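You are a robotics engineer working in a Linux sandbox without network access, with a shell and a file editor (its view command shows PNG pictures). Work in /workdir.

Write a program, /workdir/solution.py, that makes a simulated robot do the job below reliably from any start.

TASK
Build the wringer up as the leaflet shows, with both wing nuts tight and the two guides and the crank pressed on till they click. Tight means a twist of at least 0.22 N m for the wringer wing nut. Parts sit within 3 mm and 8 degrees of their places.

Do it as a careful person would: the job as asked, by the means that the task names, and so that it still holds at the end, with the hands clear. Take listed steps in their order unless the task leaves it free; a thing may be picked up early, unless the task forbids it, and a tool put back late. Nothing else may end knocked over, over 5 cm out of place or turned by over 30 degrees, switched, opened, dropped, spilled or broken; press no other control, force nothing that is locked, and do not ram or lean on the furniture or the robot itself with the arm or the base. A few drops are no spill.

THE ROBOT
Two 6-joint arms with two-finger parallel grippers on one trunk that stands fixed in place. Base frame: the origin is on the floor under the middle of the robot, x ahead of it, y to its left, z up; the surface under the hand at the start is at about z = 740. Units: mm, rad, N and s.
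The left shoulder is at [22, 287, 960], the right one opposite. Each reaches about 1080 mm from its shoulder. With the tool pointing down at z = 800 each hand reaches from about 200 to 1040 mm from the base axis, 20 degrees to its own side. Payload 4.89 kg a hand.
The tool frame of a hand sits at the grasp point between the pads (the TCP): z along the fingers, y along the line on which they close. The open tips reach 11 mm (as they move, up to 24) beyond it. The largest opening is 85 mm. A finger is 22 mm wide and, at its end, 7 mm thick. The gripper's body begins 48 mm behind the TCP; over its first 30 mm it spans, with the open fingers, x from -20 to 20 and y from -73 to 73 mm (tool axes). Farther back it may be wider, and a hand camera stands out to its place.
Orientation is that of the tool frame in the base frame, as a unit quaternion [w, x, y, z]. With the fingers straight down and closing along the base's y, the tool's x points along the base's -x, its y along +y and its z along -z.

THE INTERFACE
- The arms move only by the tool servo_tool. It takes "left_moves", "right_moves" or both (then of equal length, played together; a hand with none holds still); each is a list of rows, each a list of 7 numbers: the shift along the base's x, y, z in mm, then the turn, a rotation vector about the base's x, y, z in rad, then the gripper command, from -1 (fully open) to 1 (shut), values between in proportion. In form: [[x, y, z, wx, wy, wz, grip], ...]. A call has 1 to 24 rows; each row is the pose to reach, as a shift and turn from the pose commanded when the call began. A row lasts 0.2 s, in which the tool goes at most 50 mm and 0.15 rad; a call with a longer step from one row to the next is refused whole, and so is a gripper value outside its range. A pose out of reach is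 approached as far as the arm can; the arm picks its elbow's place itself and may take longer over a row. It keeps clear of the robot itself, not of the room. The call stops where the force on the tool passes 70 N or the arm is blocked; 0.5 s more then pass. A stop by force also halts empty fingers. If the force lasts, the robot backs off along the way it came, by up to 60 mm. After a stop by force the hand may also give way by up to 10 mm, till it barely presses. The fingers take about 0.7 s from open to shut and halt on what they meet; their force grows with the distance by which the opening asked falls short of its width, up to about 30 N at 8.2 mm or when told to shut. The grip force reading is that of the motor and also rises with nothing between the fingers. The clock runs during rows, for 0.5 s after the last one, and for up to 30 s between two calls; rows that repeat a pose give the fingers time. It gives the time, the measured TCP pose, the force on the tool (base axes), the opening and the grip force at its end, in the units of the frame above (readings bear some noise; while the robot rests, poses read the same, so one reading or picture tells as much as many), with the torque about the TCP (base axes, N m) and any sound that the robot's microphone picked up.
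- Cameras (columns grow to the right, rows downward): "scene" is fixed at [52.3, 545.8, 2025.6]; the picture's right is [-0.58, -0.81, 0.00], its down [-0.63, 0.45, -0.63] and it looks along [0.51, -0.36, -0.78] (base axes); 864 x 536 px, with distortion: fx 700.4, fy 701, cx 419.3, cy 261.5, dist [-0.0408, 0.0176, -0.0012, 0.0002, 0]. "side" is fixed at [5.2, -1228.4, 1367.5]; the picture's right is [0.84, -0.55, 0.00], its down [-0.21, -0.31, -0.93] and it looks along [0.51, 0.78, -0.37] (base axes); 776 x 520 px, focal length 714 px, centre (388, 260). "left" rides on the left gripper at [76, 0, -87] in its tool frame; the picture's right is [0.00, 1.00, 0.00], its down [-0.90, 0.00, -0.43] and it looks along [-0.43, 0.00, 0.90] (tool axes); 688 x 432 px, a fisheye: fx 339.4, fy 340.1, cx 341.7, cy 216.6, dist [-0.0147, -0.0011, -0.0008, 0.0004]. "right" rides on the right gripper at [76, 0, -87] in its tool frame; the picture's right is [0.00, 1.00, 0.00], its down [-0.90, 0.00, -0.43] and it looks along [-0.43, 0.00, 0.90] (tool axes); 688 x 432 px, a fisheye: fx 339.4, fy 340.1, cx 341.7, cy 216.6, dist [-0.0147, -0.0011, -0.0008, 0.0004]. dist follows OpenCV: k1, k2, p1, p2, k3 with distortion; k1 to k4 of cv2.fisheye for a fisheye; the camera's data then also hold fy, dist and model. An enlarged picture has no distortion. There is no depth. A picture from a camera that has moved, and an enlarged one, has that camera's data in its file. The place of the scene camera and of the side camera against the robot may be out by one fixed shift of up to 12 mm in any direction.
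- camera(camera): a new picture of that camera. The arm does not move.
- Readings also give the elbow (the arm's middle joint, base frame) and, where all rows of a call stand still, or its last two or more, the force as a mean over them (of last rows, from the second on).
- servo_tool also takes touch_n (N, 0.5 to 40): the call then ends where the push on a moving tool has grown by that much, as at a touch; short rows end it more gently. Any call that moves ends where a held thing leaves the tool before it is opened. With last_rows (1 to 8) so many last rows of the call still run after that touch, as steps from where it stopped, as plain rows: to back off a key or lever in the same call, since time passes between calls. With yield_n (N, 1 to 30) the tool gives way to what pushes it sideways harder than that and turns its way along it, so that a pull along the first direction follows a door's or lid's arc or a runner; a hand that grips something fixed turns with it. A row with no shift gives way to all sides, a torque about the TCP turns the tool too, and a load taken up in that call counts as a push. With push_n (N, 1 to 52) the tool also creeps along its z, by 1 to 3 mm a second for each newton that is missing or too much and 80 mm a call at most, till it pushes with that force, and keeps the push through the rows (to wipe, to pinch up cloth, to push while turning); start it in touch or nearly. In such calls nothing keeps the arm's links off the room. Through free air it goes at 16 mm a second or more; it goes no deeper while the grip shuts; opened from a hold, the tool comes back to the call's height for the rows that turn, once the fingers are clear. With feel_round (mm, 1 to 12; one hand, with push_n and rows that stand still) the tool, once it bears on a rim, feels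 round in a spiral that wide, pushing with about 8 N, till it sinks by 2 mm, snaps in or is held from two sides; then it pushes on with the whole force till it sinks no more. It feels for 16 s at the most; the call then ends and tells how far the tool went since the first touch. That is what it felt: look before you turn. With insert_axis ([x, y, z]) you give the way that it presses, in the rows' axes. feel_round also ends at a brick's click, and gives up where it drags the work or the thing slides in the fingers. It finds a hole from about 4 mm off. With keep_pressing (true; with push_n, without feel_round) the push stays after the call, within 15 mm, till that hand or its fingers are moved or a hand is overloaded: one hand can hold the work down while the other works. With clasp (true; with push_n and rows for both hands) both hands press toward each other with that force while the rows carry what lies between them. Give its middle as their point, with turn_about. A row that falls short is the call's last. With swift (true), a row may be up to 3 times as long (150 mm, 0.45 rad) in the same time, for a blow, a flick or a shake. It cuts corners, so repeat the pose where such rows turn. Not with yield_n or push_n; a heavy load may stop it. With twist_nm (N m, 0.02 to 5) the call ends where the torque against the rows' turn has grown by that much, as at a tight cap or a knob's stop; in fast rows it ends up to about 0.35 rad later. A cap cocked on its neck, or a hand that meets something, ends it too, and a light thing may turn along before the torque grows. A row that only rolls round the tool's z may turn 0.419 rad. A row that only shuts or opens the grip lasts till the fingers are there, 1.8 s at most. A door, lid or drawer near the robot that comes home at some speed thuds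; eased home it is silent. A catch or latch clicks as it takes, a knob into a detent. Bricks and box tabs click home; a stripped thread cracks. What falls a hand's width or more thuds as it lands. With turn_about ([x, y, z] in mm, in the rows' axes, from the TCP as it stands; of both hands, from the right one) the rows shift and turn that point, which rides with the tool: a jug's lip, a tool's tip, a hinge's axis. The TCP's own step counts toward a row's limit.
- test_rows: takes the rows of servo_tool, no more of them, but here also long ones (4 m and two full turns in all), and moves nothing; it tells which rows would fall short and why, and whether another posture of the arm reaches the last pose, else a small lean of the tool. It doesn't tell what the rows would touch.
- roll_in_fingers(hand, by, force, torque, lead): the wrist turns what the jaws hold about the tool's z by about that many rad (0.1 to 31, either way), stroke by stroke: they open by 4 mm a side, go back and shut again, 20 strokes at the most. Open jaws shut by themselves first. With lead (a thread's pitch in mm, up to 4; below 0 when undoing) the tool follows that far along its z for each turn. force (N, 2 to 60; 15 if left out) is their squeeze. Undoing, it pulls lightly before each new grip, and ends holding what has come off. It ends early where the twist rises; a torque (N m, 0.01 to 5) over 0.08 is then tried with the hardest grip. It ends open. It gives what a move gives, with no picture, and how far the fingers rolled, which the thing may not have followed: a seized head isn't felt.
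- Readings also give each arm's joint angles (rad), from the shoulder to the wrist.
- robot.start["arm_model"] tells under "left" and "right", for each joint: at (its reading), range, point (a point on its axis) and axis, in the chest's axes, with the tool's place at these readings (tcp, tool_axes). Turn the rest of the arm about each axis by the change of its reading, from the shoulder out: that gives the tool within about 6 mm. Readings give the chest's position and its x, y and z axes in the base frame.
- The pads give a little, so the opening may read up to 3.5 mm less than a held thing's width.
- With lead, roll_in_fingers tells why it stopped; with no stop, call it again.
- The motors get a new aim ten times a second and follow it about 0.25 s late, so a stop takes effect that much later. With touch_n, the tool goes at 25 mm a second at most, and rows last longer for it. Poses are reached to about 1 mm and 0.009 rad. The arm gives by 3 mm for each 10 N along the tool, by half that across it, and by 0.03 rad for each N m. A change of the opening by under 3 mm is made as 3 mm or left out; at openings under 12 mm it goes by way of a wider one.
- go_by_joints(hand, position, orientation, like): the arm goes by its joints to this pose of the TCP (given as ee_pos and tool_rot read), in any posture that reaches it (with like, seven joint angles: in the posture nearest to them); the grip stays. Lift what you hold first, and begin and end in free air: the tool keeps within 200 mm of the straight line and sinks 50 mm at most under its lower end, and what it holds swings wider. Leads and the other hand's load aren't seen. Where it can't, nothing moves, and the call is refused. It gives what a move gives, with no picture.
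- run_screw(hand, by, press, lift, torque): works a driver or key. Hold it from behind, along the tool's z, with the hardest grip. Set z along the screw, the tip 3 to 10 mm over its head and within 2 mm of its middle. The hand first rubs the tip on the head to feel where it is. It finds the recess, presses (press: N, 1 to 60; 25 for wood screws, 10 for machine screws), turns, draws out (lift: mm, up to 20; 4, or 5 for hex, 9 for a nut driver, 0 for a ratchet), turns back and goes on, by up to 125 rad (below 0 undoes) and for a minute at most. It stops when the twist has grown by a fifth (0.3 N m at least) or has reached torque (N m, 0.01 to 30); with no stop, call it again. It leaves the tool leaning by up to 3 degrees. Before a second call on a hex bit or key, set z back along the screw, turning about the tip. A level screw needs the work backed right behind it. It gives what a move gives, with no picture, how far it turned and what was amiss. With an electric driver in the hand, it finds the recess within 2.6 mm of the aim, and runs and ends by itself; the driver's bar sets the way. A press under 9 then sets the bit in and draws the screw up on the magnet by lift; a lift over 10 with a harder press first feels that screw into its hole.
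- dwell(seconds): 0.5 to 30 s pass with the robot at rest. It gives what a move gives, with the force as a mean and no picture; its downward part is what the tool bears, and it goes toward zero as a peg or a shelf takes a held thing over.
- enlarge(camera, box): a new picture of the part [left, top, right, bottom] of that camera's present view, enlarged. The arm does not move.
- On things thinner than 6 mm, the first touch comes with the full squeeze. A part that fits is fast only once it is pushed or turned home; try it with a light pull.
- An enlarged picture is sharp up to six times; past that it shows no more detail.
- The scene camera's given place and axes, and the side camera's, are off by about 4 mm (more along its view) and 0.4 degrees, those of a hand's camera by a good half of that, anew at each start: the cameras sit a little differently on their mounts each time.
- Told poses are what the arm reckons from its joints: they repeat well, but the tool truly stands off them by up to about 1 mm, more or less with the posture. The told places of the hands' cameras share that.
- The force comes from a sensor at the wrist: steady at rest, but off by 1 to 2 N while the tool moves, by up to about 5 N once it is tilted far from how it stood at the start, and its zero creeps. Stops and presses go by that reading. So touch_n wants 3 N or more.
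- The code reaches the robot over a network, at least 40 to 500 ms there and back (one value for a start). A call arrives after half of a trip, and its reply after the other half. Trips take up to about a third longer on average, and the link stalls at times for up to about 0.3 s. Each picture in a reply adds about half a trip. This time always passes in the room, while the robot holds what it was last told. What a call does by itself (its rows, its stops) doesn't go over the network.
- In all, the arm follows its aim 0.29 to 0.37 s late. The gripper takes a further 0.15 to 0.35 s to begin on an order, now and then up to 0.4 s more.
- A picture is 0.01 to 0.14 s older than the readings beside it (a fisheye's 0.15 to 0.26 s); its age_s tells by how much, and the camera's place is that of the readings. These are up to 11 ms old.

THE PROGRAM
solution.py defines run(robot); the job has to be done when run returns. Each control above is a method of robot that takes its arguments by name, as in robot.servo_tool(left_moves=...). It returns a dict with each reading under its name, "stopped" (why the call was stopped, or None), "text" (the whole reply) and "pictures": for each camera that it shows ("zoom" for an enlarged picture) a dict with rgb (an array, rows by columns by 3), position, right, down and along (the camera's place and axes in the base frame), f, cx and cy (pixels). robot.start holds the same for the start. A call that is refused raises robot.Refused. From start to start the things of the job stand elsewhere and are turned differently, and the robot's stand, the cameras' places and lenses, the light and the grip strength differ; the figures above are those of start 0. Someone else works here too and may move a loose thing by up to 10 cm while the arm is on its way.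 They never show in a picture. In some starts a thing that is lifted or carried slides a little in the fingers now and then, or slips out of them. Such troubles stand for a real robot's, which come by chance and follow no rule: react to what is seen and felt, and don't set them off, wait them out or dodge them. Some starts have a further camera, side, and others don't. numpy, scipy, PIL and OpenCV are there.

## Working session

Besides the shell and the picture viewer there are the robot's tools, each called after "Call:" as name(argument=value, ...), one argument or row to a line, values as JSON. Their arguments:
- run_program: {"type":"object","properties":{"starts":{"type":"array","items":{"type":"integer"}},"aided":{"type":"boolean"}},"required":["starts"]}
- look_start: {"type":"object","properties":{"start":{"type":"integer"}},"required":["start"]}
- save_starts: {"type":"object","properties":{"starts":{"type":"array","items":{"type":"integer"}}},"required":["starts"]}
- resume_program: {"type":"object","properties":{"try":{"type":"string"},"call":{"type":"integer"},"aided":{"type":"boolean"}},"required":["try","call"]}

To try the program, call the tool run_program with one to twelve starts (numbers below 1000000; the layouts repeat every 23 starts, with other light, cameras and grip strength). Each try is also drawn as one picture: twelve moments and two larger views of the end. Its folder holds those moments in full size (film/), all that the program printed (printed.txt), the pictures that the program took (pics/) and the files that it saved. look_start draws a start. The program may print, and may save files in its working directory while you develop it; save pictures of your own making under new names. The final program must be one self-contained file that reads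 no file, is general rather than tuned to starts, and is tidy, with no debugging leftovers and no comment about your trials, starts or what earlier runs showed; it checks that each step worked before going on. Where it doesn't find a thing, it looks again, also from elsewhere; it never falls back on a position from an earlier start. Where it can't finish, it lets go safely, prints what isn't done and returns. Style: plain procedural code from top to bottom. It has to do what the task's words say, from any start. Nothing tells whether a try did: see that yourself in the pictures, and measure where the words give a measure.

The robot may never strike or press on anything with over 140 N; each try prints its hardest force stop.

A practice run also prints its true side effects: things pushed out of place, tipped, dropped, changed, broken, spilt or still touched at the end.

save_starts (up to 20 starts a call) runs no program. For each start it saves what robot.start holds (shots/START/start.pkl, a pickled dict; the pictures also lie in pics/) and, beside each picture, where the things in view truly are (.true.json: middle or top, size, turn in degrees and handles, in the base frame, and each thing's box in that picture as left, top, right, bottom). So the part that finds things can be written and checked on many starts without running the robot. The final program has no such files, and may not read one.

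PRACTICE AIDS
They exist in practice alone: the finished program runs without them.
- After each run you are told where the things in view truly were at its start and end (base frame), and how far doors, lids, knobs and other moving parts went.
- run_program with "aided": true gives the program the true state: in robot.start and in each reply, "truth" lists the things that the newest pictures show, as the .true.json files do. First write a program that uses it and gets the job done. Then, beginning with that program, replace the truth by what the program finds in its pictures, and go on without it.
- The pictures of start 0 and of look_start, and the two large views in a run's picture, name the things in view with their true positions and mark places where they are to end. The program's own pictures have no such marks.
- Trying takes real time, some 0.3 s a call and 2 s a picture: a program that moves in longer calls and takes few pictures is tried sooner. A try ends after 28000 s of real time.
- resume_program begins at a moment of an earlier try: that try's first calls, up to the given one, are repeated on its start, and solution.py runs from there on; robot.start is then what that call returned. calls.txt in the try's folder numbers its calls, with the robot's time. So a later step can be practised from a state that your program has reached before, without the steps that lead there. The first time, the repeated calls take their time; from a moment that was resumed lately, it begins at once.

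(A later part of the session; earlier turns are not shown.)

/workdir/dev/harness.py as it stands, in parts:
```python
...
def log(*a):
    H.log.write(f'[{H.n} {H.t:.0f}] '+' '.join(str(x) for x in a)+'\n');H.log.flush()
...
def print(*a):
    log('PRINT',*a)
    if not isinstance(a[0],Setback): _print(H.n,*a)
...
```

Call:
run_program(
  starts=[200,201,202,203,204,205,206,207,208,209,210,211],
  aided=true,
)

```text
start 200: the program ran to its end; ended at 3802 s after 1493 calls; force stops 0; side effects: none; picture: runs/041_start200/film.png
truly, at the start (base frame, mm): drip trough middle [687.0, -96.0, 752.0], turned 122.0 degrees; forked axle block middle [862.0, -529.0, 768.0], turned -1.0 degrees; forked axle block middle [778.0, -358.0, 768.0], turned -159.0 degrees; cream driven roller middle [658.0, 166.0, 766.0], turned 180.0 degrees; red top roller middle [732.0, 180.0, 766.0], turned 0.0 degrees; pale pressure block middle [710.0, -426.0, 760.0], turned 95.0 degrees; pale pressure block middle [732.0, -562.0, 760.0], turned 121.0 degrees; steel coil spring middle [822.0, -635.0, 756.0], turned 155.0 degrees; steel coil spring middle [1053.0, -274.0, 756.0], turned -93.0 degrees; green top yoke middle [842.0, 170.0, 746.0], turned -104.0 degrees; beech feed board middle [973.0, -108.0, 746.0], turned 77.0 degrees; wringer wing nut middle [661.0, -230.0, 748.0], turned -75.0 degrees; wringer wing nut middle [926.0, -257.0, 748.0], turned 105.0 degrees; black cloth guide middle [944.0, -549.0, 751.0], turned -67.0 degrees; black cloth guide middle [983.0, -366.0, 751.0], turned -29.0 degrees; wringer crank middle [879.0, -424.0, 753.0], turned 1.0 degrees
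truly, at the end (base frame, mm): drip trough middle [850.0, -151.0, 764.0], turned -90.0 degrees; forked axle block middle [851.0, -31.0, 849.0], turned -90.0 degrees; forked axle block middle [850.0, -269.0, 849.0], turned 90.0 degrees; cream driven roller middle [851.0, -164.0, 835.0], turned 180.0 degrees; red top roller middle [732.0, 180.0, 766.0], turned 0.0 degrees; pale pressure block middle [706.0, -426.0, 760.0], turned 96.0 degrees; pale pressure block middle [732.0, -562.0, 760.0], turned 121.0 degrees; steel coil spring middle [822.0, -635.0, 756.0], turned 155.0 degrees; steel coil spring middle [1053.0, -274.0, 756.0], turned -93.0 degrees; green top yoke middle [849.0, -150.0, 950.0], turned 90.0 degrees; beech feed board middle [811.0, -147.0, 774.0], turned 90.0 degrees; wringer wing nut middle [827.0, -31.0, 965.0], turned 99.0 degrees; wringer wing nut middle [873.0, -269.0, 965.0], turned -126.0 degrees; black cloth guide middle [944.0, -549.0, 751.0], turned -67.0 degrees; black cloth guide middle [661.0, -330.0, 751.0], turned -3.0 degrees; wringer crank middle [831.0, -495.0, 773.0], turned 99.0 degrees
724 FAILED 3 cream roller
1491 FAILED 12 feed board
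1493 real 4563 cpu 1495

start 201: the program ran to its end; ended at 5989 s after 2059 calls; force stops 0; side effects: wringer guide0 on the floor; picture: runs/041_start201/film.png
truly, at the start (base frame, mm): drip trough middle [716.0, -162.0, 752.0], turned -78.0 degrees; forked axle block middle [980.0, -244.0, 768.0], turned -87.0 degrees; forked axle block middle [665.0, -414.0, 768.0], turned -159.0 degrees; cream driven roller middle [658.0, 216.0, 766.0], turned 180.0 degrees; red top roller middle [732.0, 230.0, 766.0], turned 0.0 degrees; pale pressure block middle [761.0, -469.0, 760.0], turned -83.0 degrees; pale pressure block middle [672.0, -331.0, 760.0], turned -178.0 degrees; steel coil spring middle [920.0, -218.0, 756.0], turned 59.0 degrees; steel coil spring middle [812.0, -380.0, 756.0], turned 5.0 degrees; green top yoke middle [878.0, 222.0, 746.0], turned -89.0 degrees; beech feed board middle [998.0, 267.0, 746.0], turned -107.0 degrees; wringer wing nut middle [940.0, -477.0, 748.0], turned 116.0 degrees; wringer wing nut middle [862.0, -521.0, 748.0], turned 107.0 degrees; black cloth guide middle [1036.0, -544.0, 751.0], turned 96.0 degrees; black cloth guide middle [886.0, -290.0, 751.0], turned -83.0 degrees; wringer crank middle [935.0, -385.0, 753.0], turned -1.0 degrees
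truly, at the end (base frame, mm): drip trough middle [849.0, -100.0, 764.0], turned 90.0 degrees; forked axle block middle [850.0, -219.0, 849.0], turned -90.0 degrees; forked axle block middle [851.0, 19.0, 849.0], turned -90.0 degrees; cream driven roller middle [850.0, -113.0, 835.0], turned 180.0 degrees; red top roller middle [851.0, -99.0, 875.0], turned 180.0 degrees; pale pressure block middle [761.0, -469.0, 760.0], turned -83.0 degrees; pale pressure block middle [672.0, -331.0, 760.0], turned -178.0 degrees; steel coil spring middle [750.0, -325.0, 756.0], turned 142.0 degrees; steel coil spring middle [812.0, -380.0, 756.0], turned 5.0 degrees; green top yoke middle [649.0, -105.0, 746.0], turned -90.0 degrees; beech feed board middle [793.0, -99.0, 844.0], turned 90.0 degrees; wringer wing nut middle [940.0, -477.0, 748.0], turned 116.0 degrees; wringer wing nut middle [862.0, -521.0, 748.0], turned 107.0 degrees; black cloth guide middle [371.0, 200.0, 11.0], turned -179.0 degrees; black cloth guide middle [794.0, -15.0, 867.0], turned -60.0 degrees; wringer crank middle [935.0, -385.0, 753.0], turned -1.0 degrees
453 FAILED 4 red roller
848 FAILED 9 yoke
1555 FAILED 14 guide
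2057 FAILED 15 crank
2059 real 5040 cpu 1014

start 202: the program ran to its end; ended at 4198 s after 1475 calls; force stops 0; side effects: wringer nut0 on the floor; wringer yoke was dropped, not set down; wringer board was dropped, not set down; picture: runs/041_start202/film.png
truly, at the start (base frame, mm): drip trough middle [681.0, -46.0, 752.0], turned -70.0 degrees; forked axle block middle [718.0, -183.0, 768.0], turned 123.0 degrees; forked axle block middle [654.0, -483.0, 768.0], turned -74.0 degrees; cream driven roller middle [658.0, 366.0, 766.0], turned 180.0 degrees; red top roller middle [732.0, 380.0, 766.0], turned 0.0 degrees; pale pressure block middle [685.0, 171.0, 760.0], turned -84.0 degrees; pale pressure block middle [871.0, -150.0, 760.0], turned 114.0 degrees; steel coil spring middle [675.0, -406.0, 756.0], turned -16.0 degrees; steel coil spring middle [997.0, -285.0, 756.0], turned 171.0 degrees; green top yoke middle [815.0, 341.0, 746.0], turned -94.0 degrees; beech feed board middle [955.0, 417.0, 746.0], turned 124.0 degrees; wringer wing nut middle [739.0, -327.0, 748.0], turned 24.0 degrees; wringer wing nut middle [713.0, -246.0, 748.0], turned -159.0 degrees; black cloth guide middle [800.0, -287.0, 751.0], turned 132.0 degrees; black cloth guide middle [800.0, -372.0, 751.0], turned 56.0 degrees; wringer crank middle [978.0, -190.0, 753.0], turned -21.0 degrees
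truly, at the end (base frame, mm): drip trough middle [850.0, 51.0, 764.0], turned 90.0 degrees; forked axle block middle [850.0, 170.0, 849.0], turned 90.0 degrees; forked axle block middle [851.0, -68.0, 849.0], turned 90.0 degrees; cream driven roller middle [850.0, 38.0, 835.0], turned 180.0 degrees; red top roller middle [851.0, 51.0, 875.0], turned -180.0 degrees; pale pressure block middle [850.0, 169.0, 901.0], turned -90.0 degrees; pale pressure block middle [850.0, -69.0, 901.0], turned 90.0 degrees; steel coil spring middle [849.0, 169.0, 926.0], turned 33.0 degrees; steel coil spring middle [848.0, -69.0, 926.0], turned 171.0 degrees; green top yoke middle [850.0, 49.0, 950.0], turned -90.0 degrees; beech feed board middle [810.0, 50.0, 774.0], turned 90.0 degrees; wringer wing nut middle [161.0, -522.0, 7.0], turned 106.0 degrees; wringer wing nut middle [827.0, 169.0, 965.0], turned 28.0 degrees; black cloth guide middle [800.0, -287.0, 751.0], turned 132.0 degrees; black cloth guide middle [800.0, -372.0, 751.0], turned 56.0 degrees; wringer crank middle [849.0, -134.0, 802.0], turned 179.0 degrees
811 FAILED 11 wing nut
1287 FAILED 12 feed board
1475 real 3300 cpu 499

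start 203: the program ran to its end; ended at 3501 s after 1544 calls; force stops 0; side effects: wringer upper on the floor; wringer yoke was dropped, not set down; wringer upper was dropped, not set down; wringer lower was dropped, not set down; wringer trough was dropped, not set down; picture: runs/041_start203/film.png
truly, at the start (base frame, mm): drip trough middle [674.0, -29.0, 752.0], turned 35.0 degrees; forked axle block middle [1008.0, -246.0, 768.0], turned -95.0 degrees; forked axle block middle [702.0, -402.0, 768.0], turned 38.0 degrees; cream driven roller middle [658.0, 216.0, 766.0], turned 180.0 degrees; red top roller middle [732.0, 230.0, 766.0], turned 0.0 degrees; pale pressure block middle [701.0, -266.0, 760.0], turned -155.0 degrees; pale pressure block middle [1045.0, -436.0, 760.0], turned -54.0 degrees; steel coil spring middle [635.0, -246.0, 756.0], turned 32.0 degrees; steel coil spring middle [642.0, -297.0, 756.0], turned 53.0 degrees; green top yoke middle [866.0, 307.0, 746.0], turned -77.0 degrees; beech feed board middle [1013.0, -111.0, 746.0], turned -129.0 degrees; wringer wing nut middle [639.0, -346.0, 748.0], turned -40.0 degrees; wringer wing nut middle [668.0, -146.0, 748.0], turned 84.0 degrees; black cloth guide middle [915.0, -292.0, 751.0], turned 61.0 degrees; black cloth guide middle [834.0, -426.0, 751.0], turned -134.0 degrees; wringer crank middle [824.0, -307.0, 753.0], turned -10.0 degrees
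truly, at the end (base frame, mm): drip trough middle [850.0, -100.0, 764.0], turned 90.0 degrees; forked axle block middle [850.0, -218.0, 850.0], turned -90.0 degrees; forked axle block middle [849.0, 20.0, 850.0], turned 90.0 degrees; cream driven roller middle [850.0, -112.0, 835.0], turned 0.0 degrees; red top roller middle [1122.0, 80.0, 20.0], turned -108.0 degrees; pale pressure block middle [701.0, -266.0, 760.0], turned -155.0 degrees; pale pressure block middle [1045.0, -436.0, 760.0], turned -54.0 degrees; steel coil spring middle [635.0, -246.0, 756.0], turned 32.0 degrees; steel coil spring middle [642.0, -297.0, 756.0], turned 53.0 degrees; green top yoke middle [650.0, -55.0, 746.0], turned -85.0 degrees; beech feed board middle [794.0, -100.0, 844.0], turned -90.0 degrees; wringer wing nut middle [639.0, -346.0, 748.0], turned -40.0 degrees; wringer wing nut middle [619.0, -136.0, 747.0], turned 93.0 degrees; black cloth guide middle [794.0, -185.0, 867.0], turned 170.0 degrees; black cloth guide middle [794.0, -15.0, 867.0], turned -1.0 degrees; wringer crank middle [849.0, -284.0, 802.0], turned -180.0 degrees
608 FAILED 4 red roller
1159 FAILED 9 yoke
1544 real 2741 cpu 204

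start 204: the program ran to its end; ended at 4094 s after 1529 calls; force stops 0; side effects: wringer pad0 on the floor; picture: runs/041_start204/film.png
truly, at the start (base frame, mm): drip trough middle [623.0, -69.0, 752.0], turned -82.0 degrees; forked axle block middle [810.0, -322.0, 768.0], turned -110.0 degrees; forked axle block middle [677.0, -319.0, 768.0], turned 11.0 degrees; cream driven roller middle [658.0, 216.0, 766.0], turned 180.0 degrees; red top roller middle [732.0, 230.0, 766.0], turned 0.0 degrees; pale pressure block middle [745.0, -60.0, 760.0], turned -19.0 degrees; pale pressure block middle [718.0, -469.0, 760.0], turned -49.0 degrees; steel coil spring middle [714.0, -563.0, 756.0], turned -107.0 degrees; steel coil spring middle [1082.0, -171.0, 756.0], turned 142.0 degrees; green top yoke middle [828.0, 197.0, 746.0], turned -89.0 degrees; beech feed board middle [953.0, 214.0, 746.0], turned 60.0 degrees; wringer wing nut middle [742.0, -275.0, 748.0], turned -169.0 degrees; wringer wing nut middle [847.0, -399.0, 748.0], turned -132.0 degrees; black cloth guide middle [723.0, -178.0, 751.0], turned -117.0 degrees; black cloth guide middle [933.0, -420.0, 751.0], turned -116.0 degrees; wringer crank middle [1040.0, -346.0, 753.0], turned 3.0 degrees
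truly, at the end (base frame, mm): drip trough middle [851.0, -100.0, 764.0], turned -90.0 degrees; forked axle block middle [850.0, 20.0, 849.0], turned -90.0 degrees; forked axle block middle [850.0, -218.0, 849.0], turned 90.0 degrees; cream driven roller middle [850.0, -112.0, 835.0], turned -180.0 degrees; red top roller middle [851.0, -98.0, 875.0], turned 0.0 degrees; pale pressure block middle [144.0, 257.0, 16.0], turned -23.0 degrees; pale pressure block middle [851.0, 19.0, 901.0], turned -90.0 degrees; steel coil spring middle [850.0, 19.0, 926.0], turned -81.0 degrees; steel coil spring middle [1082.0, -171.0, 756.0], turned 142.0 degrees; green top yoke middle [850.0, -99.0, 950.0], turned -90.0 degrees; beech feed board middle [794.0, -100.0, 844.0], turned 90.0 degrees; wringer wing nut middle [827.0, 19.0, 965.0], turned -145.0 degrees; wringer wing nut middle [873.0, -219.0, 965.0], turned -177.0 degrees; black cloth guide middle [794.0, -15.0, 867.0], turned 37.0 degrees; black cloth guide middle [794.0, -185.0, 867.0], turned 57.0 degrees; wringer crank middle [852.0, -284.0, 802.0], turned 0.0 degrees
243 FAILED 0 trough
634 FAILED 6 pressure block
1529 real 2868 cpu 224

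start 205: the program ran to its end; ended at 2274 s after 1002 calls; force stops 0; side effects: none; picture: runs/041_start205/film.png
truly, at the start (base frame, mm): drip trough middle [682.0, -91.0, 752.0], turned 62.0 degrees; forked axle block middle [729.0, -522.0, 768.0], turned 31.0 degrees; forked axle block middle [691.0, -346.0, 768.0], turned -169.0 degrees; cream driven roller middle [658.0, 216.0, 766.0], turned 180.0 degrees; red top roller middle [732.0, 230.0, 766.0], turned 0.0 degrees; pale pressure block middle [626.0, -543.0, 760.0], turned 3.0 degrees; pale pressure block middle [811.0, -598.0, 760.0], turned -9.0 degrees; steel coil spring middle [656.0, -464.0, 756.0], turned -98.0 degrees; steel coil spring middle [933.0, -303.0, 756.0], turned 164.0 degrees; green top yoke middle [888.0, 178.0, 746.0], turned -91.0 degrees; beech feed board middle [981.0, 257.0, 746.0], turned 100.0 degrees; wringer wing nut middle [634.0, -405.0, 748.0], turned 142.0 degrees; wringer wing nut middle [813.0, -317.0, 748.0], turned 125.0 degrees; black cloth guide middle [765.0, -248.0, 751.0], turned 113.0 degrees; black cloth guide middle [791.0, -394.0, 751.0], turned -24.0 degrees; wringer crank middle [918.0, -403.0, 753.0], turned 5.0 degrees
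truly, at the end (base frame, mm): drip trough middle [850.0, -100.0, 764.0], turned 90.0 degrees; forked axle block middle [850.0, 20.0, 849.0], turned 90.0 degrees; forked axle block middle [850.0, -218.0, 849.0], turned 90.0 degrees; cream driven roller middle [850.0, -112.0, 835.0], turned 180.0 degrees; red top roller middle [851.0, -98.0, 875.0], turned 0.0 degrees; pale pressure block middle [849.0, -218.0, 901.0], turned -90.0 degrees; pale pressure block middle [850.0, 20.0, 901.0], turned 90.0 degrees; steel coil spring middle [849.0, -218.0, 926.0], turned -88.0 degrees; steel coil spring middle [849.0, 20.0, 926.0], turned 158.0 degrees; green top yoke middle [849.0, -99.0, 950.0], turned -90.0 degrees; beech feed board middle [794.0, -100.0, 844.0], turned 90.0 degrees; wringer wing nut middle [827.0, 19.0, 965.0], turned 17.0 degrees; wringer wing nut middle [873.0, -219.0, 965.0], turned -123.0 degrees; black cloth guide middle [794.0, -185.0, 867.0], turned -120.0 degrees; black cloth guide middle [794.0, -15.0, 867.0], turned 12.0 degrees; wringer crank middle [850.0, -284.0, 802.0], turned 178.0 degrees
1002 real 1902 cpu 133

start 206: the program ran to its end; ended at 3286 s after 1645 calls; force stops 0; side effects: wringer lower on the floor; wringer pad1 on the floor; wringer guide0 on the floor; picture: runs/041_start206/film.png
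truly, at the start (base frame, mm): drip trough middle [697.0, -1.0, 752.0], turned -85.0 degrees; forked axle block middle [767.0, -254.0, 768.0], turned 86.0 degrees; forked axle block middle [618.0, -365.0, 768.0], turned -152.0 degrees; cream driven roller middle [658.0, 266.0, 766.0], turned 180.0 degrees; red top roller middle [732.0, 280.0, 766.0], turned 0.0 degrees; pale pressure block middle [743.0, -557.0, 760.0], turned -120.0 degrees; pale pressure block middle [678.0, -243.0, 760.0], turned -17.0 degrees; steel coil spring middle [765.0, -183.0, 756.0], turned -46.0 degrees; steel coil spring middle [688.0, -434.0, 756.0], turned -69.0 degrees; green top yoke middle [848.0, 367.0, 746.0], turned -80.0 degrees; beech feed board middle [1040.0, -118.0, 746.0], turned 99.0 degrees; wringer wing nut middle [748.0, -322.0, 748.0], turned -20.0 degrees; wringer wing nut middle [700.0, -386.0, 748.0], turned 147.0 degrees; black cloth guide middle [689.0, -334.0, 751.0], turned -95.0 degrees; black cloth guide middle [809.0, -384.0, 751.0], turned 44.0 degrees; wringer crank middle [899.0, -350.0, 753.0], turned -13.0 degrees
truly, at the end (base frame, mm): drip trough middle [850.0, -51.0, 764.0], turned -90.0 degrees; forked axle block middle [850.0, 69.0, 850.0], turned 90.0 degrees; forked axle block middle [850.0, -169.0, 850.0], turned 89.0 degrees; cream driven roller middle [-85.0, -382.0, 20.0], turned 70.0 degrees; red top roller middle [732.0, 280.0, 766.0], turned 0.0 degrees; pale pressure block middle [743.0, -557.0, 760.0], turned -120.0 degrees; pale pressure block middle [217.0, -373.0, 21.0], turned 133.0 degrees; steel coil spring middle [763.0, -177.0, 756.0], turned -74.0 degrees; steel coil spring middle [632.0, -465.0, 756.0], turned -82.0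 degrees; green top yoke middle [713.0, 69.0, 750.0], turned -129.0 degrees; beech feed board middle [869.0, -49.0, 782.0], turned 80.0 degrees; wringer wing nut middle [745.0, -372.0, 747.0], turned -32.0 degrees; wringer wing nut middle [743.0, -404.0, 747.0], turned 176.0 degrees; black cloth guide middle [133.0, -426.0, 11.0], turned 124.0 degrees; black cloth guide middle [809.0, -384.0, 751.0], turned 44.0 degrees; wringer crank middle [899.0, -350.0, 753.0], turned -13.0 degrees
595 FAILED 3 cream roller
1068 FAILED 9 yoke
1643 FAILED 12 feed board
1645 real 3235 cpu 516

start 207: the program ran to its end; ended at 2221 s after 1021 calls; force stops 0; side effects: none; picture: runs/041_start207/film.png
truly, at the start (base frame, mm): drip trough middle [661.0, -141.0, 752.0], turned -128.0 degrees; forked axle block middle [623.0, -443.0, 768.0], turned -36.0 degrees; forked axle block middle [736.0, -375.0, 768.0], turned -90.0 degrees; cream driven roller middle [658.0, 216.0, 766.0], turned 180.0 degrees; red top roller middle [732.0, 230.0, 766.0], turned 0.0 degrees; pale pressure block middle [650.0, -588.0, 760.0], turned 0.0 degrees; pale pressure block middle [640.0, -296.0, 760.0], turned 146.0 degrees; steel coil spring middle [838.0, -505.0, 756.0], turned -66.0 degrees; steel coil spring middle [736.0, -609.0, 756.0], turned 119.0 degrees; green top yoke middle [855.0, 189.0, 746.0], turned -100.0 degrees; beech feed board middle [973.0, 87.0, 746.0], turned -90.0 degrees; wringer wing nut middle [721.0, -486.0, 748.0], turned -129.0 degrees; wringer wing nut middle [704.0, -268.0, 748.0], turned 29.0 degrees; black cloth guide middle [1088.0, -178.0, 751.0], turned 150.0 degrees; black cloth guide middle [871.0, -576.0, 751.0], turned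 166.0 degrees; wringer crank middle [836.0, -311.0, 753.0], turned 17.0 degrees
truly, at the end (base frame, mm): drip trough middle [850.0, -100.0, 764.0], turned -90.0 degrees; forked axle block middle [850.0, -218.0, 849.0], turned -90.0 degrees; forked axle block middle [850.0, 20.0, 849.0], turned -90.0 degrees; cream driven roller middle [850.0, -112.0, 835.0], turned -180.0 degrees; red top roller middle [850.0, -98.0, 875.0], turned 0.0 degrees; pale pressure block middle [850.0, 20.0, 901.0], turned 90.0 degrees; pale pressure block middle [850.0, -219.0, 901.0], turned 90.0 degrees; steel coil spring middle [851.0, -219.0, 926.0], turned -43.0 degrees; steel coil spring middle [851.0, 20.0, 926.0], turned -177.0 degrees; green top yoke middle [851.0, -100.0, 950.0], turned -90.0 degrees; beech feed board middle [794.0, -101.0, 844.0], turned 90.0 degrees; wringer wing nut middle [873.0, -219.0, 965.0], turned -102.0 degrees; wringer wing nut middle [827.0, 19.0, 965.0], turned 153.0 degrees; black cloth guide middle [794.0, -185.0, 867.0], turned -117.0 degrees; black cloth guide middle [794.0, -15.0, 867.0], turned 114.0 degrees; wringer crank middle [851.0, -284.0, 802.0], turned 1.0 degrees
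1021 real 1835 cpu 134

start 208: the program ran to its end; ended at 4638 s after 1812 calls; force stops 0; side effects: wringer nut1 on the floor; picture: runs/041_start208/film.png
truly, at the start (base frame, mm): drip trough middle [674.0, 11.0, 752.0], turned -7.0 degrees; forked axle block middle [753.0, -448.0, 768.0], turned 4.0 degrees; forked axle block middle [703.0, -170.0, 768.0], turned -85.0 degrees; cream driven roller middle [658.0, 216.0, 766.0], turned 180.0 degrees; red top roller middle [732.0, 230.0, 766.0], turned 0.0 degrees; pale pressure block middle [831.0, -606.0, 760.0], turned 78.0 degrees; pale pressure block middle [1023.0, -309.0, 760.0], turned 77.0 degrees; steel coil spring middle [1052.0, -249.0, 756.0], turned 75.0 degrees; steel coil spring middle [780.0, -522.0, 756.0], turned 11.0 degrees; green top yoke middle [909.0, 248.0, 746.0], turned 25.0 degrees; beech feed board middle [979.0, 39.0, 746.0], turned -80.0 degrees; wringer wing nut middle [946.0, -226.0, 748.0], turned 179.0 degrees; wringer wing nut middle [703.0, -235.0, 748.0], turned -5.0 degrees; black cloth guide middle [849.0, -277.0, 751.0], turned 78.0 degrees; black cloth guide middle [709.0, -549.0, 751.0], turned 5.0 degrees; wringer crank middle [855.0, -442.0, 753.0], turned -6.0 degrees
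truly, at the end (base frame, mm): 
598 FAILED 3 cream roller
1082 FAILED 11 wing nut
1812 real 4673 cpu 1163

start 209: the program ran to its end; ended at 3234 s after 1273 calls; force stops 0; side effects: wringer fork0 on the floor; picture: runs/041_start209/film.png
truly, at the start (base frame, mm): drip trough middle [684.0, 78.0, 752.0], turned 38.0 degrees; forked axle block middle [719.0, -336.0, 768.0], turned -113.0 degrees; forked axle block middle [735.0, -487.0, 768.0], turned 105.0 degrees; cream driven roller middle [658.0, 316.0, 766.0], turned 180.0 degrees; red top roller middle [732.0, 330.0, 766.0], turned 0.0 degrees; pale pressure block middle [964.0, -488.0, 760.0], turned -32.0 degrees; pale pressure block middle [751.0, -113.0, 760.0], turned 13.0 degrees; steel coil spring middle [689.0, -255.0, 756.0], turned -175.0 degrees; steel coil spring middle [780.0, -239.0, 756.0], turned -78.0 degrees; green top yoke middle [884.0, 406.0, 746.0], turned 110.0 degrees; beech feed board middle [1030.0, 88.0, 746.0], turned -161.0 degrees; wringer wing nut middle [938.0, -344.0, 748.0], turned -109.0 degrees; wringer wing nut middle [621.0, -186.0, 748.0], turned 158.0 degrees; black cloth guide middle [1019.0, -159.0, 751.0], turned -110.0 degrees; black cloth guide middle [896.0, -330.0, 751.0], turned -94.0 degrees; wringer crank middle [875.0, -203.0, 753.0], turned 16.0 degrees
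truly, at the end (base frame, mm): drip trough middle [850.0, 0.0, 764.0], turned 90.0 degrees; forked axle block middle [985.0, -64.0, 16.0], turned -58.0 degrees; forked axle block middle [850.0, 119.0, 850.0], turned 91.0 degrees; cream driven roller middle [657.0, 317.0, 766.0], turned 0.0 degrees; red top roller middle [732.0, 330.0, 766.0], turned 0.0 degrees; pale pressure block middle [964.0, -488.0, 760.0], turned -32.0 degrees; pale pressure block middle [750.0, -110.0, 760.0], turned 5.0 degrees; steel coil spring middle [689.0, -255.0, 756.0], turned -175.0 degrees; steel coil spring middle [780.0, -239.0, 756.0], turned -78.0 degrees; green top yoke middle [849.0, 0.0, 950.0], turned 90.0 degrees; beech feed board middle [794.0, -1.0, 844.0], turned 90.0 degrees; wringer wing nut middle [873.0, -119.0, 965.0], turned 170.0 degrees; wringer wing nut middle [827.0, 119.0, 965.0], turned -121.0 degrees; black cloth guide middle [794.0, -85.0, 867.0], turned 140.0 degrees; black cloth guide middle [794.0, 85.0, 867.0], turned 120.0 degrees; wringer crank middle [875.0, -203.0, 753.0], turned 16.0 degrees
518 FAILED 2 axle block
1273 real 2398 cpu 210

start 210: the program ran to its end; ended at 3622 s after 1511 calls; force stops 0; side effects: wringer upper on the floor; picture: runs/041_start210/film.png
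truly, at the start (base frame, mm): drip trough middle [690.0, -140.0, 752.0], turned -69.0 degrees; forked axle block middle [825.0, -326.0, 768.0], turned 150.0 degrees; forked axle block middle [906.0, -673.0, 768.0], turned 38.0 degrees; cream driven roller middle [658.0, 166.0, 766.0], turned 180.0 degrees; red top roller middle [732.0, 180.0, 766.0], turned 0.0 degrees; pale pressure block middle [983.0, -239.0, 760.0], turned -117.0 degrees; pale pressure block middle [681.0, -664.0, 760.0], turned 101.0 degrees; steel coil spring middle [638.0, -390.0, 756.0], turned -144.0 degrees; steel coil spring middle [794.0, -470.0, 756.0], turned -71.0 degrees; green top yoke middle [812.0, 185.0, 746.0], turned -87.0 degrees; beech feed board middle [933.0, 216.0, 746.0], turned -105.0 degrees; wringer wing nut middle [957.0, -129.0, 748.0], turned -111.0 degrees; wringer wing nut middle [689.0, -499.0, 748.0], turned 105.0 degrees; black cloth guide middle [843.0, -583.0, 751.0], turned 95.0 degrees; black cloth guide middle [632.0, -599.0, 751.0], turned 41.0 degrees; wringer crank middle [984.0, -455.0, 753.0], turned 1.0 degrees
truly, at the end (base frame, mm): drip trough middle [850.0, -150.0, 764.0], turned 90.0 degrees; forked axle block middle [850.0, -268.0, 850.0], turned 90.0 degrees; forked axle block middle [850.0, -30.0, 850.0], turned 90.0 degrees; cream driven roller middle [850.0, -162.0, 835.0], turned 180.0 degrees; red top roller middle [-485.0, 380.0, 20.0], turned -115.0 degrees; pale pressure block middle [983.0, -239.0, 760.0], turned -117.0 degrees; pale pressure block middle [681.0, -664.0, 760.0], turned 101.0 degrees; steel coil spring middle [638.0, -390.0, 756.0], turned -144.0 degrees; steel coil spring middle [794.0, -470.0, 756.0],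 turned -71.0 degrees; green top yoke middle [850.0, -150.0, 950.0], turned -90.0 degrees; beech feed board middle [794.0, -150.0, 844.0], turned 90.0 degrees; wringer wing nut middle [873.0, -269.0, 965.0], turned 16.0 degrees; wringer wing nut middle [827.0, -31.0, 965.0], turned 100.0 degrees; black cloth guide middle [794.0, -65.0, 867.0], turned -31.0 degrees; black cloth guide middle [794.0, -235.0, 867.0], turned 67.0 degrees; wringer crank middle [849.0, -335.0, 802.0], turned 180.0 degrees
600 FAILED 4 red roller
1511 real 2803 cpu 269

start 211: the program ran to its end; ended at 4510 s after 1712 calls; force stops 0; side effects: wringer lower on the floor; wringer pad0 on the floor; wringer pad1 on the floor; picture: runs/041_start211/film.png
truly, at the start (base frame, mm): drip trough middle [676.0, 49.0, 752.0], turned -92.0 degrees; forked axle block middle [739.0, -197.0, 768.0], turned -146.0 degrees; forked axle block middle [771.0, -355.0, 768.0], turned 157.0 degrees; cream driven roller middle [658.0, 366.0, 766.0], turned 180.0 degrees; red top roller middle [732.0, 380.0, 766.0], turned 0.0 degrees; pale pressure block middle [748.0, 14.0, 760.0], turned 174.0 degrees; pale pressure block middle [648.0, -85.0, 760.0], turned -88.0 degrees; steel coil spring middle [740.0, -261.0, 756.0], turned 49.0 degrees; steel coil spring middle [864.0, -349.0, 756.0], turned -95.0 degrees; green top yoke middle [834.0, 342.0, 746.0], turned -91.0 degrees; beech feed board middle [944.0, 320.0, 746.0], turned 75.0 degrees; wringer wing nut middle [822.0, -117.0, 748.0], turned 118.0 degrees; wringer wing nut middle [914.0, -154.0, 748.0], turned -63.0 degrees; black cloth guide middle [903.0, -422.0, 751.0], turned 120.0 degrees; black cloth guide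 middle [980.0, -341.0, 751.0], turned 148.0 degrees; wringer crank middle [1018.0, -130.0, 753.0], turned 12.0 degrees
truly, at the end (base frame, mm): drip trough middle [853.0, 46.0, 769.0], turned 87.0 degrees; forked axle block middle [850.0, -69.0, 850.0], turned 90.0 degrees; forked axle block middle [850.0, 169.0, 850.0], turned 89.0 degrees; cream driven roller middle [157.0, -488.0, 20.0], turned 131.0 degrees; red top roller middle [732.0, 380.0, 766.0], turned 0.0 degrees; pale pressure block middle [254.0, -1382.0, 16.0], turned -109.0 degrees; pale pressure block middle [813.0, -477.0, 16.0], turned 135.0 degrees; steel coil spring middle [740.0, -261.0, 756.0], turned 49.0 degrees; steel coil spring middle [864.0, -349.0, 756.0], turned -95.0 degrees; green top yoke middle [849.0, 50.0, 950.0], turned 90.0 degrees; beech feed board middle [794.0, 49.0, 844.0], turned -90.0 degrees; wringer wing nut middle [873.0, -69.0, 965.0], turned -129.0 degrees; wringer wing nut middle [827.0, 169.0, 965.0], turned -111.0 degrees; black cloth guide middle [794.0, 135.0, 867.0], turned 92.0 degrees; black cloth guide middle [794.0, -35.0, 867.0], turned 128.0 degrees; wringer crank middle [845.0, -246.0, 753.0], turned -60.0 degrees
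260 FAILED 0 trough
1019 FAILED 3 cream roller
1712 real 3551 cpu 432
```

```bash
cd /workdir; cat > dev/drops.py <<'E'
#!/usr/bin/env python3
# drops.py RUN: each drop with its outcome
import sys,glob,re,numpy as np
rows=[]
for d in sorted(glob.glob(f'/workdir/runs/{int(sys.argv[1]):03d}_start*')):
    L=open(d+'/log.txt').read().split('\n');s=d.split('start')[1]
    fy=round(float(re.findall(r'-?\d+\.?\d*',[l for l in L if '] cal ' in l][0].split('] [')[1])[1])/50)*50
    for i,l in enumerate(L):
        m=re.match(r'\[(\d+) \d+\] DROP (.*?) \[(.*?)\] h (-?\d+) v \[(.*?)\]',l)
        if not m: continue
        n,kind=int(m[1]),m[2];p=np.array(m[3].split(),float);v=np.array(m[5].split(),float)
        after=next((a for a in L[i:] if '] AFTER' in a),'')
        still=eval(after.split('still ')[1].split('] [')[0]+']') if after else []
        seen=[e for e in eval('['+after.split('still ')[1].split('] [',1)[1]) if all(w in ' '.join(e[0]) or w=='cream' and 'driven' in e[0] or w=='red' and 'top' in e[0] for w in kind.split())] if after else []
        end=next((a for a in L[i+1:] if '=====' in a or '] DROP' in a or 'FAILED' in a or 'real' in a),'')
        rows.append((kind,int(m[4]),f"{s}:{n:4d} {kind[:9]:9s} at {p[0]-850:4.0f},{p[1]-fy:4.0f} h{m[4]:>3s} v{v[0]:4.0f},{v[1]:4.0f},{v[2]:4.0f} -> "+' '.join(f"({c[0]-850},{c[1]-fy},{c[2]-740} t{t})" for _,c,y,t in seen)+(f' STILL {still}' if still else '')+f" +{int(end[1:].split()[0])-n}"+(' FAILED' if 'FAILED' in end else '')))
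for r in sorted(rows):
    if len(sys.argv)<3 or any(k in r[0] for k in sys.argv[2:]): print(r[2])
print(len(rows),'drops',sum('FAILED' in r[2] for r in rows),'failed')
E
chmod +x dev/drops.py; dev/drops.py 41 | cut -c1-170
```

```text
201: 168 axle bloc at -100,-224 h 19 v  -5,   4,   9 -> (-56,-221,21 t90) (0,119,110 t0) +44
205: 148 axle bloc at  -23,-202 h 19 v   8, -10,  -5 -> (0,119,110 t0) (-15,-211,29 t0) +28
210: 251 axle bloc at   21,-229 h 19 v -10,   3,  -2 -> (53,-218,16 t90) (0,119,110 t0) +47
211: 539 axle bloc at -124,-214 h 19 v   7,   2,  10 -> (-147,-216,16 t90) (0,119,110 t0) +38
200: 317 axle bloc at  -26,-336 h 20 v   3, -22,  -1 -> (0,119,110 t0) (-52,-338,21 t90) +46
206: 170 axle bloc at -150,-340 h 44 v  33,   5,   6 -> (0,119,110 t0) (-162,-310,21 t90) +47
206: 149 axle bloc at -147,-307 h 45 v 126,  53,  -0 -> (0,119,110 t0) (-234,-348,16 t90) +21
209: 266 axle bloc at  -95,-280 h 70 v -32, 106,  -0 -> (135,-64,-724 t90) (-39,-318,21 t90) STILL ['axle block'] +83
200: 184 axle bloc at  -71,-207 h 80 v   0,   0,  76 -> (12,-379,28 t0) (-101,-262,16 t90) +20
201: 133 axle bloc at  123,-145 h 80 v -19,  -1, 100 -> (201,-161,21 t90) (0,119,110 t0) +35
210: 232 axle bloc at  -26,-176 h 80 v   0,   0, 100 -> (32,-229,16 t90) (0,119,110 t0) +19
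202: 154 axle bloc at  -29,-214 h120 v  -4,  -3,  -0 -> (0,119,110 t0) (37,-189,16 t90) +67
200: 297 axle bloc at  -10,-206 h145 v   3,  29, 125 -> (0,119,110 t0) (-50,-224,21 t90) +20
211: 335 axle bloc at -119,  88 h145 v  30,  16, 125 -> (-114,-18,33 t149) (-79,-405,28 t0) +84
211: 419 axle bloc at -104,  86 h145 v  20,  21, 156 -> (-101,128,23 t100) (-79,-405,28 t0) +106
211: 577 axle bloc at  -23,-197 h145 v   6,  22, 125 -> (-20,-198,16 t90) (0,119,110 t0) +89
205: 127 axle bloc at  -17,-195 h170 v  27,  15, 125 -> (0,119,110 t0) (-32,-176,16 t90) +21
209: 210 axle bloc at -114,  73 h170 v  33,  18, 125 -> (135,-64,-724 t90) (-115,-487,28 t0) STILL ['axle block'] +56
200: 204 axle bloc at   -4, 119 h270 v  20,   6, -82 -> (-91,-136,21 t90) (-101,-262,16 t90) +45
202: 134 axle bloc at    0,-119 h270 v  -0,   0, -83 -> (0,119,110 t0) (-27,-215,21 t90) +20
203:1437 crank     at  -40,-247 h 18 v   9,  17,  10 -> (-50,-275,13 t86) STILL ['red roller'] +107
204:1346 crank     at   19,-327 h 18 v  -1,  -1,   3 -> (41,-333,13 t86) STILL ['pressure block'] +183
204:1275 crank     at   19,-317 h 19 v -12,  11,   6 -> (62,-347,13 t86) STILL ['pressure block'] +71
205: 903 crank     at   52,-300 h 19 v -15,   8,  14 -> (78,-345,13 t86) +53
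205: 956 crank     at    5,-248 h 19 v   5,  17,   9 -> (11,-253,13 t86) +46
207: 942 crank     at  -55,-248 h 19 v   1,  14,   6 -> (-52,-268,13 t86) +35
207: 977 crank     at  -22,-225 h 19 v  16,  10,   8 ->  +44
202:1300 crank     at   75,-249 h 20 v -20,   4,  -9 -> (85,-234,33 t15) STILL ['wing nut', 'feed board'] +63
203:1372 crank     at  -79,-294 h 20 v  -5,   6,  -1 -> (-83,-305,33 t15) STILL ['red roller'] +65
202:1363 crank     at    3,-211 h 70 v   4,   0,   4 -> (-43,-193,13 t86) STILL ['wing nut', 'feed board'] +112
207: 185 cream rol at -110, 105 h 59 v   0,   0, 100 -> (-112,107,35 t100) +32
208: 199 cream rol at -184, 285 h 70 v  21, -80,  -0 -> (-189,303,49 t86) +27
210: 309 cream rol at -187, 283 h 70 v  15, -82,  -0 -> (-200,314,32 t94) +35
207: 158 cream rol at -118,  81 h120 v  25, -79,  -0 -> (-110,105,35 t100) +27
200: 375 cream rol at    0, -12 h168 v   0,  -0,-100 -> (1,-14,95 t90) +198
208: 226 cream rol at    0, -14 h208 v   0,   0,-100 -> (1,-15,95 t90) +372 FAILED
211: 681 cream rol at  -99,  11 h219 v  21, -36, 125 -> (-693,-538,-720 t90) STILL ['cream roller', 'pressure block'] +338 FAILED
203: 200 cream rol at    0, -13 h248 v   0,   0,-100 -> (-1,-15,95 t90) +160
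206: 230 cream rol at  -16, -12 h270 v  81,  -9,  -0 -> (-935,-332,-720 t90) STILL ['cream roller', 'pressure block', 'guide'] +365 FAILED
201: 868 feed boar at   42, 374 h 20 v -15,   3, -12 ->  +37
210: 839 feed boar at   64, 345 h 20 v -33, -36,   3 -> (71,348,6 t0) STILL ['red roller'] +57
211: 177 feed boar at   95, 441 h 20 v   0,  18,  -0 -> (96,435,6 t0) +83 FAILED
211:1352 feed boar at  -11, 272 h 60 v   0,   0, 100 -> (-9,271,6 t0) STILL ['cream roller', 'pressure block'] +100
208:1096 feed boar at    7, 253 h 95 v -19, -24, 126 ->  STILL ['cream roller', 'wing nut'] +106
210: 896 feed boar at  -35, 237 h145 v -34, -35,   3 -> (-16,232,25 t11) STILL ['red roller'] +99
202:1001 feed boar at  -58,   0 h187 v   0,   0,-100 -> (-40,0,34 t86) STILL ['wing nut', 'feed board'] +286 FAILED
206:1102 feed boar at  -57,   0 h209 v   0,   0,-100 -> (-5,2,42 t180) STILL ['cream roller', 'pressure block', 'feed board'] +541 FAILED
200:1001 feed boar at  -57,   1 h227 v   0,   0,-100 -> (-39,3,34 t87) STILL ['cream roller', 'feed board'] +490 FAILED
202: 826 feed boar at  -91,   7 h270 v  80, -16,   0 -> (-102,23,6 t0) STILL ['wing nut'] +175
204: 867 feed boar at -108,  70 h270 v  -1, -50,  -1 -> (-104,72,15 t173) STILL ['pressure block'] +75
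204: 942 feed boar at -101, -98 h270 v   4, -95,   2 ->  STILL ['pressure block'] +79
211:1274 feed boar at  -11, 266 h270 v -45, -71,   1 -> (-10,271,6 t0) STILL ['cream roller', 'pressure block'] +78
205: 832 guide     at  -79,-350 h 20 v  -2,  -4,  -6 -> (-11,-335,11 t94) (-56,85,127 t0) +60
207: 645 guide     at -120, -70 h 20 v -13,  80,  -0 -> (257,-115,11 t94) (-100,-68,11 t94) +55
207: 754 guide     at  160,-224 h 20 v -48, -23,   1 -> (160,-256,11 t94) (-56,85,127 t0) +34
208:  93 guide     at  -77,-229 h 20 v -17,  -1,  -1 -> (-73,-210,11 t94) (-141,-449,11 t94) +23
208:1474 guide     at   34,-225 h 20 v  12,  -7,  -0 ->  STILL ['cream roller', 'wing nut'] +336
210:1025 guide     at -120,-383 h 20 v   6,  36,   1 -> (-47,-451,16 t0) (-37,-380,11 t94) STILL ['red roller'] +56
210:1332 guide     at -123,-219 h 20 v   5,  -4,  -3 -> (-56,85,127 t0) (-123,-129,11 t94) STILL ['red roller'] +110
211:1466 guide     at  -11,-474 h 20 v -21,  -5,  -2 -> (-41,-467,11 t94) (130,-391,11 t94) STILL ['cream roller', 'pressure block'] +97
203:1215 guide     at  -74,-334 h 21 v -11,  -3,  -6 ->  STILL ['red roller'] +59
208:1216 guide     at   40,-230 h 21 v  -0,   0,   0 ->  STILL ['cream roller', 'wing nut'] +36
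209: 975 guide     at   21, 265 h 21 v  -2,   1,  -7 -> (169,-159,11 t94) (23,266,11 t94) STILL ['axle block'] +98
209:1213 guide     at  -76,-370 h 22 v  -9,  -9,  -5 ->  +58
205: 738 guide     at -153, 146 h 45 v  39,  22,   2 -> (-85,-148,11 t94) (-167,134,11 t94) +61
207: 700 guide     at -105,-168 h 45 v -13,  81,   0 -> (257,-115,11 t94) (-102,-186,16 t0) +43
208:1252 guide     at -103,-175 h 45 v -13,  84,  62 ->  STILL ['cream roller', 'wing nut'] +130
210:1081 guide     at  -16,-291 h 45 v -31,  18,  -2 -> (-47,-451,16 t0) (-12,-162,11 t94) STILL ['red roller'] +185
210:1278 guide     at -100,-230 h 45 v -26,   1,-126 -> (-56,85,127 t0) (-155,-199,11 t94) STILL ['red roller'] +54
204:1071 guide     at  -95,-198 h 70 v -52,  66,   0 -> (-81,-265,16 t0) (-45,-211,11 t94) STILL ['pressure block'] +56
211:1563 guide     at   16,-228 h 70 v -44,   3,  -4 -> (-84,-475,16 t0) (-44,-175,11 t94) STILL ['cream roller', 'pressure block'] +91
209:1104 guide     at -106,-181 h 95 v  -4,  75, 125 -> (-115,-153,11 t94) (-56,85,127 t0) STILL ['axle block'] +109
204:1127 guide     at  -40,-221 h120 v   9, -17,-125 -> (-85,-268,16 t0) (-64,-258,16 t0) STILL ['pressure block'] +84
208:1394 guide     at -113,-150 h120 v  16,  63,  62 ->  STILL ['cream roller', 'wing nut'] +80
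209: 889 guide     at -128,  24 h120 v  42,  59,  62 -> (169,-159,11 t94) (-194,168,11 t92) STILL ['axle block'] +86
205: 718 guide     at  -94,  58 h208 v  24,  28, 156 -> (-85,-148,11 t94) (-220,136,11 t94) +20
207: 788 guide     at  -55, -85 h213 v   0,   0,-100 -> (109,-53,11 t94) (-56,85,127 t0) +126
201: 988 guide     at  -70, -96 h220 v  66,  53,  -0 -> (-479,300,-729 t94) (-56,85,127 t0) STILL ['wing nut', 'guide'] +567 FAILED
205: 247 pressure  at  -74,-444 h 20 v -90, 133,   0 -> (-142,-474,16 t90) (-54,-456,20 t0) +26
205: 284 pressure  at -119,-453 h 20 v   6,   9,  -1 -> (-62,-446,19 t149) (0,119,161 t1) +17
205: 301 pressure  at  -74,-498 h 20 v  -3, -13,  -0 -> (-78,-475,21 t90) (0,119,161 t1) +45
207: 260 pressure  at -170,-474 h 45 v  74,  34,   0 -> (-183,-480,20 t0) (-196,-296,20 t0) +27
205: 228 pressure  at -180,-410 h 70 v  18, 160,   0 -> (-142,-474,16 t90) (-39,-498,20 t0) +19
204: 416 pressure  at  -34, -68 h245 v  23, -36,  -0 -> (-706,357,-724 t90) (0,119,161 t2) STILL ['pressure block'] +218 FAILED
201: 244 red rolle at   -1,   0 h270 v   0,  -0,-108 -> (0,1,135 t90) +20
203: 375 red rolle at  -49,   5 h270 v  82,  -8,  -0 -> (272,180,-720 t90) STILL ['red roller'] +233 FAILED
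210: 357 red rolle at  -50,   4 h270 v  82,  -8,  -0 -> (-1335,530,-720 t90) STILL ['red roller'] +243 FAILED
207: 320 spring    at -119, -21 h 45 v -10,  85,  -0 -> (-12,-405,16 t0) (-119,-26,16 t0) +28
201: 264 spring    at   70,-119 h120 v   0,   0, 100 -> (70,-118,16 t0) (-38,-280,16 t0) STILL ['wing nut'] +189 FAILED
203: 122 trough    at  -81,-441 h 20 v  -9,  72,  -0 -> (-80,-455,12 t0) +27
200: 126 trough    at -107,  20 h 45 v  16, -10,  -0 -> (-118,24,20 t5) +47
204:  87 trough    at    0,   0 h 48 v  -0,  -0,-100 -> (1,0,24 t0) +156 FAILED
208: 116 trough    at -185,  81 h120 v  25, -18,  62 -> (-185,84,12 t0) +28
210: 114 trough    at  -64,   4 h145 v  17,  -1,   0 -> (-64,15,24 t0) +21
210: 135 trough    at -105,   6 h145 v -29,  -5,  -0 -> (-41,-14,24 t180) +50
209: 165 trough    at -129,   9 h157 v  71,  -1,  62 -> (-147,10,12 t0) +30
211: 119 trough    at   -1,   1 h188 v   0,   0,-100 -> (3,-4,29 t7) +58
203:  85 trough    at -128,  52 h245 v  80, -32, 125 -> (-143,59,19 t5) +37
209: 105 trough    at -110,  39 h245 v  71, -48,  -0 -> (-95,109,21 t9) +60
205: 427 wing nut  at -205,-307 h 20 v  25, -13,   2 -> (-191,-288,7 t90) (-102,-279,9 t0) +20
207: 525 wing nut  at  -75,-322 h 20 v  26,  42,  -0 -> (-80,-330,9 t0) (-23,119,225 t0) +39
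209: 553 wing nut  at -200,   5 h 20 v  -0,   0,  -0 -> (88,-344,8 t90) (-189,-40,7 t90) STILL ['axle block'] +61
209: 614 wing nut  at -172, -17 h 20 v  33,  64,  63 -> (88,-344,8 t90) (-197,-19,9 t0) STILL ['axle block'] +82
209: 711 wing nut  at  -23,-426 h 20 v -34,  29,  -5 -> (8,-462,7 t90) (-23,119,225 t0) STILL ['axle block'] +94
202: 508 wing nut  at -139,-290 h 21 v   1,   6,   2 -> (-111,-377,8 t90) (-154,-270,7 t123) +22
211:1124 wing nut  at  -67,-198 h 22 v -13, -12,  -1 -> (-72,-194,9 t0) (-23,119,225 t0) STILL ['cream roller', 'pressure block'] +135
205: 447 wing nut  at  -92,-411 h 23 v  27, -35,  -2 -> (-96,-410,7 t90) (-102,-279,9 t0) +84
205: 575 wing nut  at  -26,-412 h 23 v-117, -50,  -4 -> (-23,119,225 t0) (28,-450,7 t90) +62
200: 860 wing nut  at  -63,-225 h 24 v  17,  -3,  -1 -> (-62,-224,7 t90) (147,-267,7 t123) +58
210: 633 wing nut  at -107,-234 h 46 v   6,  20,  -4 -> (118,-6,7 t90) (-179,-230,7 t90) STILL ['red roller'] +98
207: 430 wing nut  at -149,  54 h 70 v  28,  24, 125 -> (-129,-386,8 t90) (-154,51,9 t0) +23
208: 632 wing nut  at -125, 112 h 70 v  19,   1, 125 -> (-109,123,7 t90) (-147,-135,8 t90) +21
202: 530 wing nut  at -164,-133 h 71 v -23,  14,-128 -> (-689,-572,-733 t90) (-154,-270,7 t123) STILL ['wing nut'] +106
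200: 837 wing nut  at  -71,-181 h 74 v   8, -10, 124 -> (-157,-211,7 t90) (147,-267,7 t123) +23
207: 453 wing nut  at -132,  83 h 75 v  18,  27, 150 -> (-129,-386,8 t90) (-136,79,9 t0) +42
208: 653 wing nut  at -178, -32 h 99 v -13,  13,  -4 ->  STILL ['cream roller', 'wing nut'] +120
200: 573 wing nut  at   47,-204 h120 v -15, -24,   2 -> (-189,-80,8 t90) (147,-267,7 t123) +151 FAILED
210: 749 wing nut  at  102,-115 h170 v  -6, -27,  -0 -> (-58,-293,9 t0) (-23,119,225 t0) STILL ['red roller'] +76
200: 951 wing nut  at   61,-191 h220 v -27,  52, 125 -> (-23,119,225 t0) (69,-205,9 t0) +38
205: 557 wing nut  at    7,-192 h220 v  42,  32, 125 -> (-23,119,225 t0) (-34,-229,7 t90) +18
202: 441 yoke      at  -90, 182 h145 v -15, -28,  -2 -> (-71,164,6 t0) +53
202: 421 yoke      at  -65, 243 h245 v -21, -34,   4 -> (-57,243,13 t3) +20
206: 980 yoke      at -125, 102 h245 v  29, -93, 128 -> (-137,119,10 t178) STILL ['cream roller', 'pressure block'] +88 FAILED
201: 472 yoke      at -110,  71 h270 v  -0, -41, -11 -> (-175,118,12 t173) +376 FAILED
203: 623 yoke      at    0,   0 h270 v   0,  -0, -73 ->  STILL ['red roller'] +536 FAILED
204: 674 yoke      at  -57,  27 h270 v 142, -66,  -2 -> (-102,53,6 t0) STILL ['pressure block'] +71
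206: 611 yoke      at  -36, 201 h270 v -49, -66,   0 -> (-137,138,6 t180) STILL ['cream roller', 'pressure block'] +369
127 drops 17 failed
```

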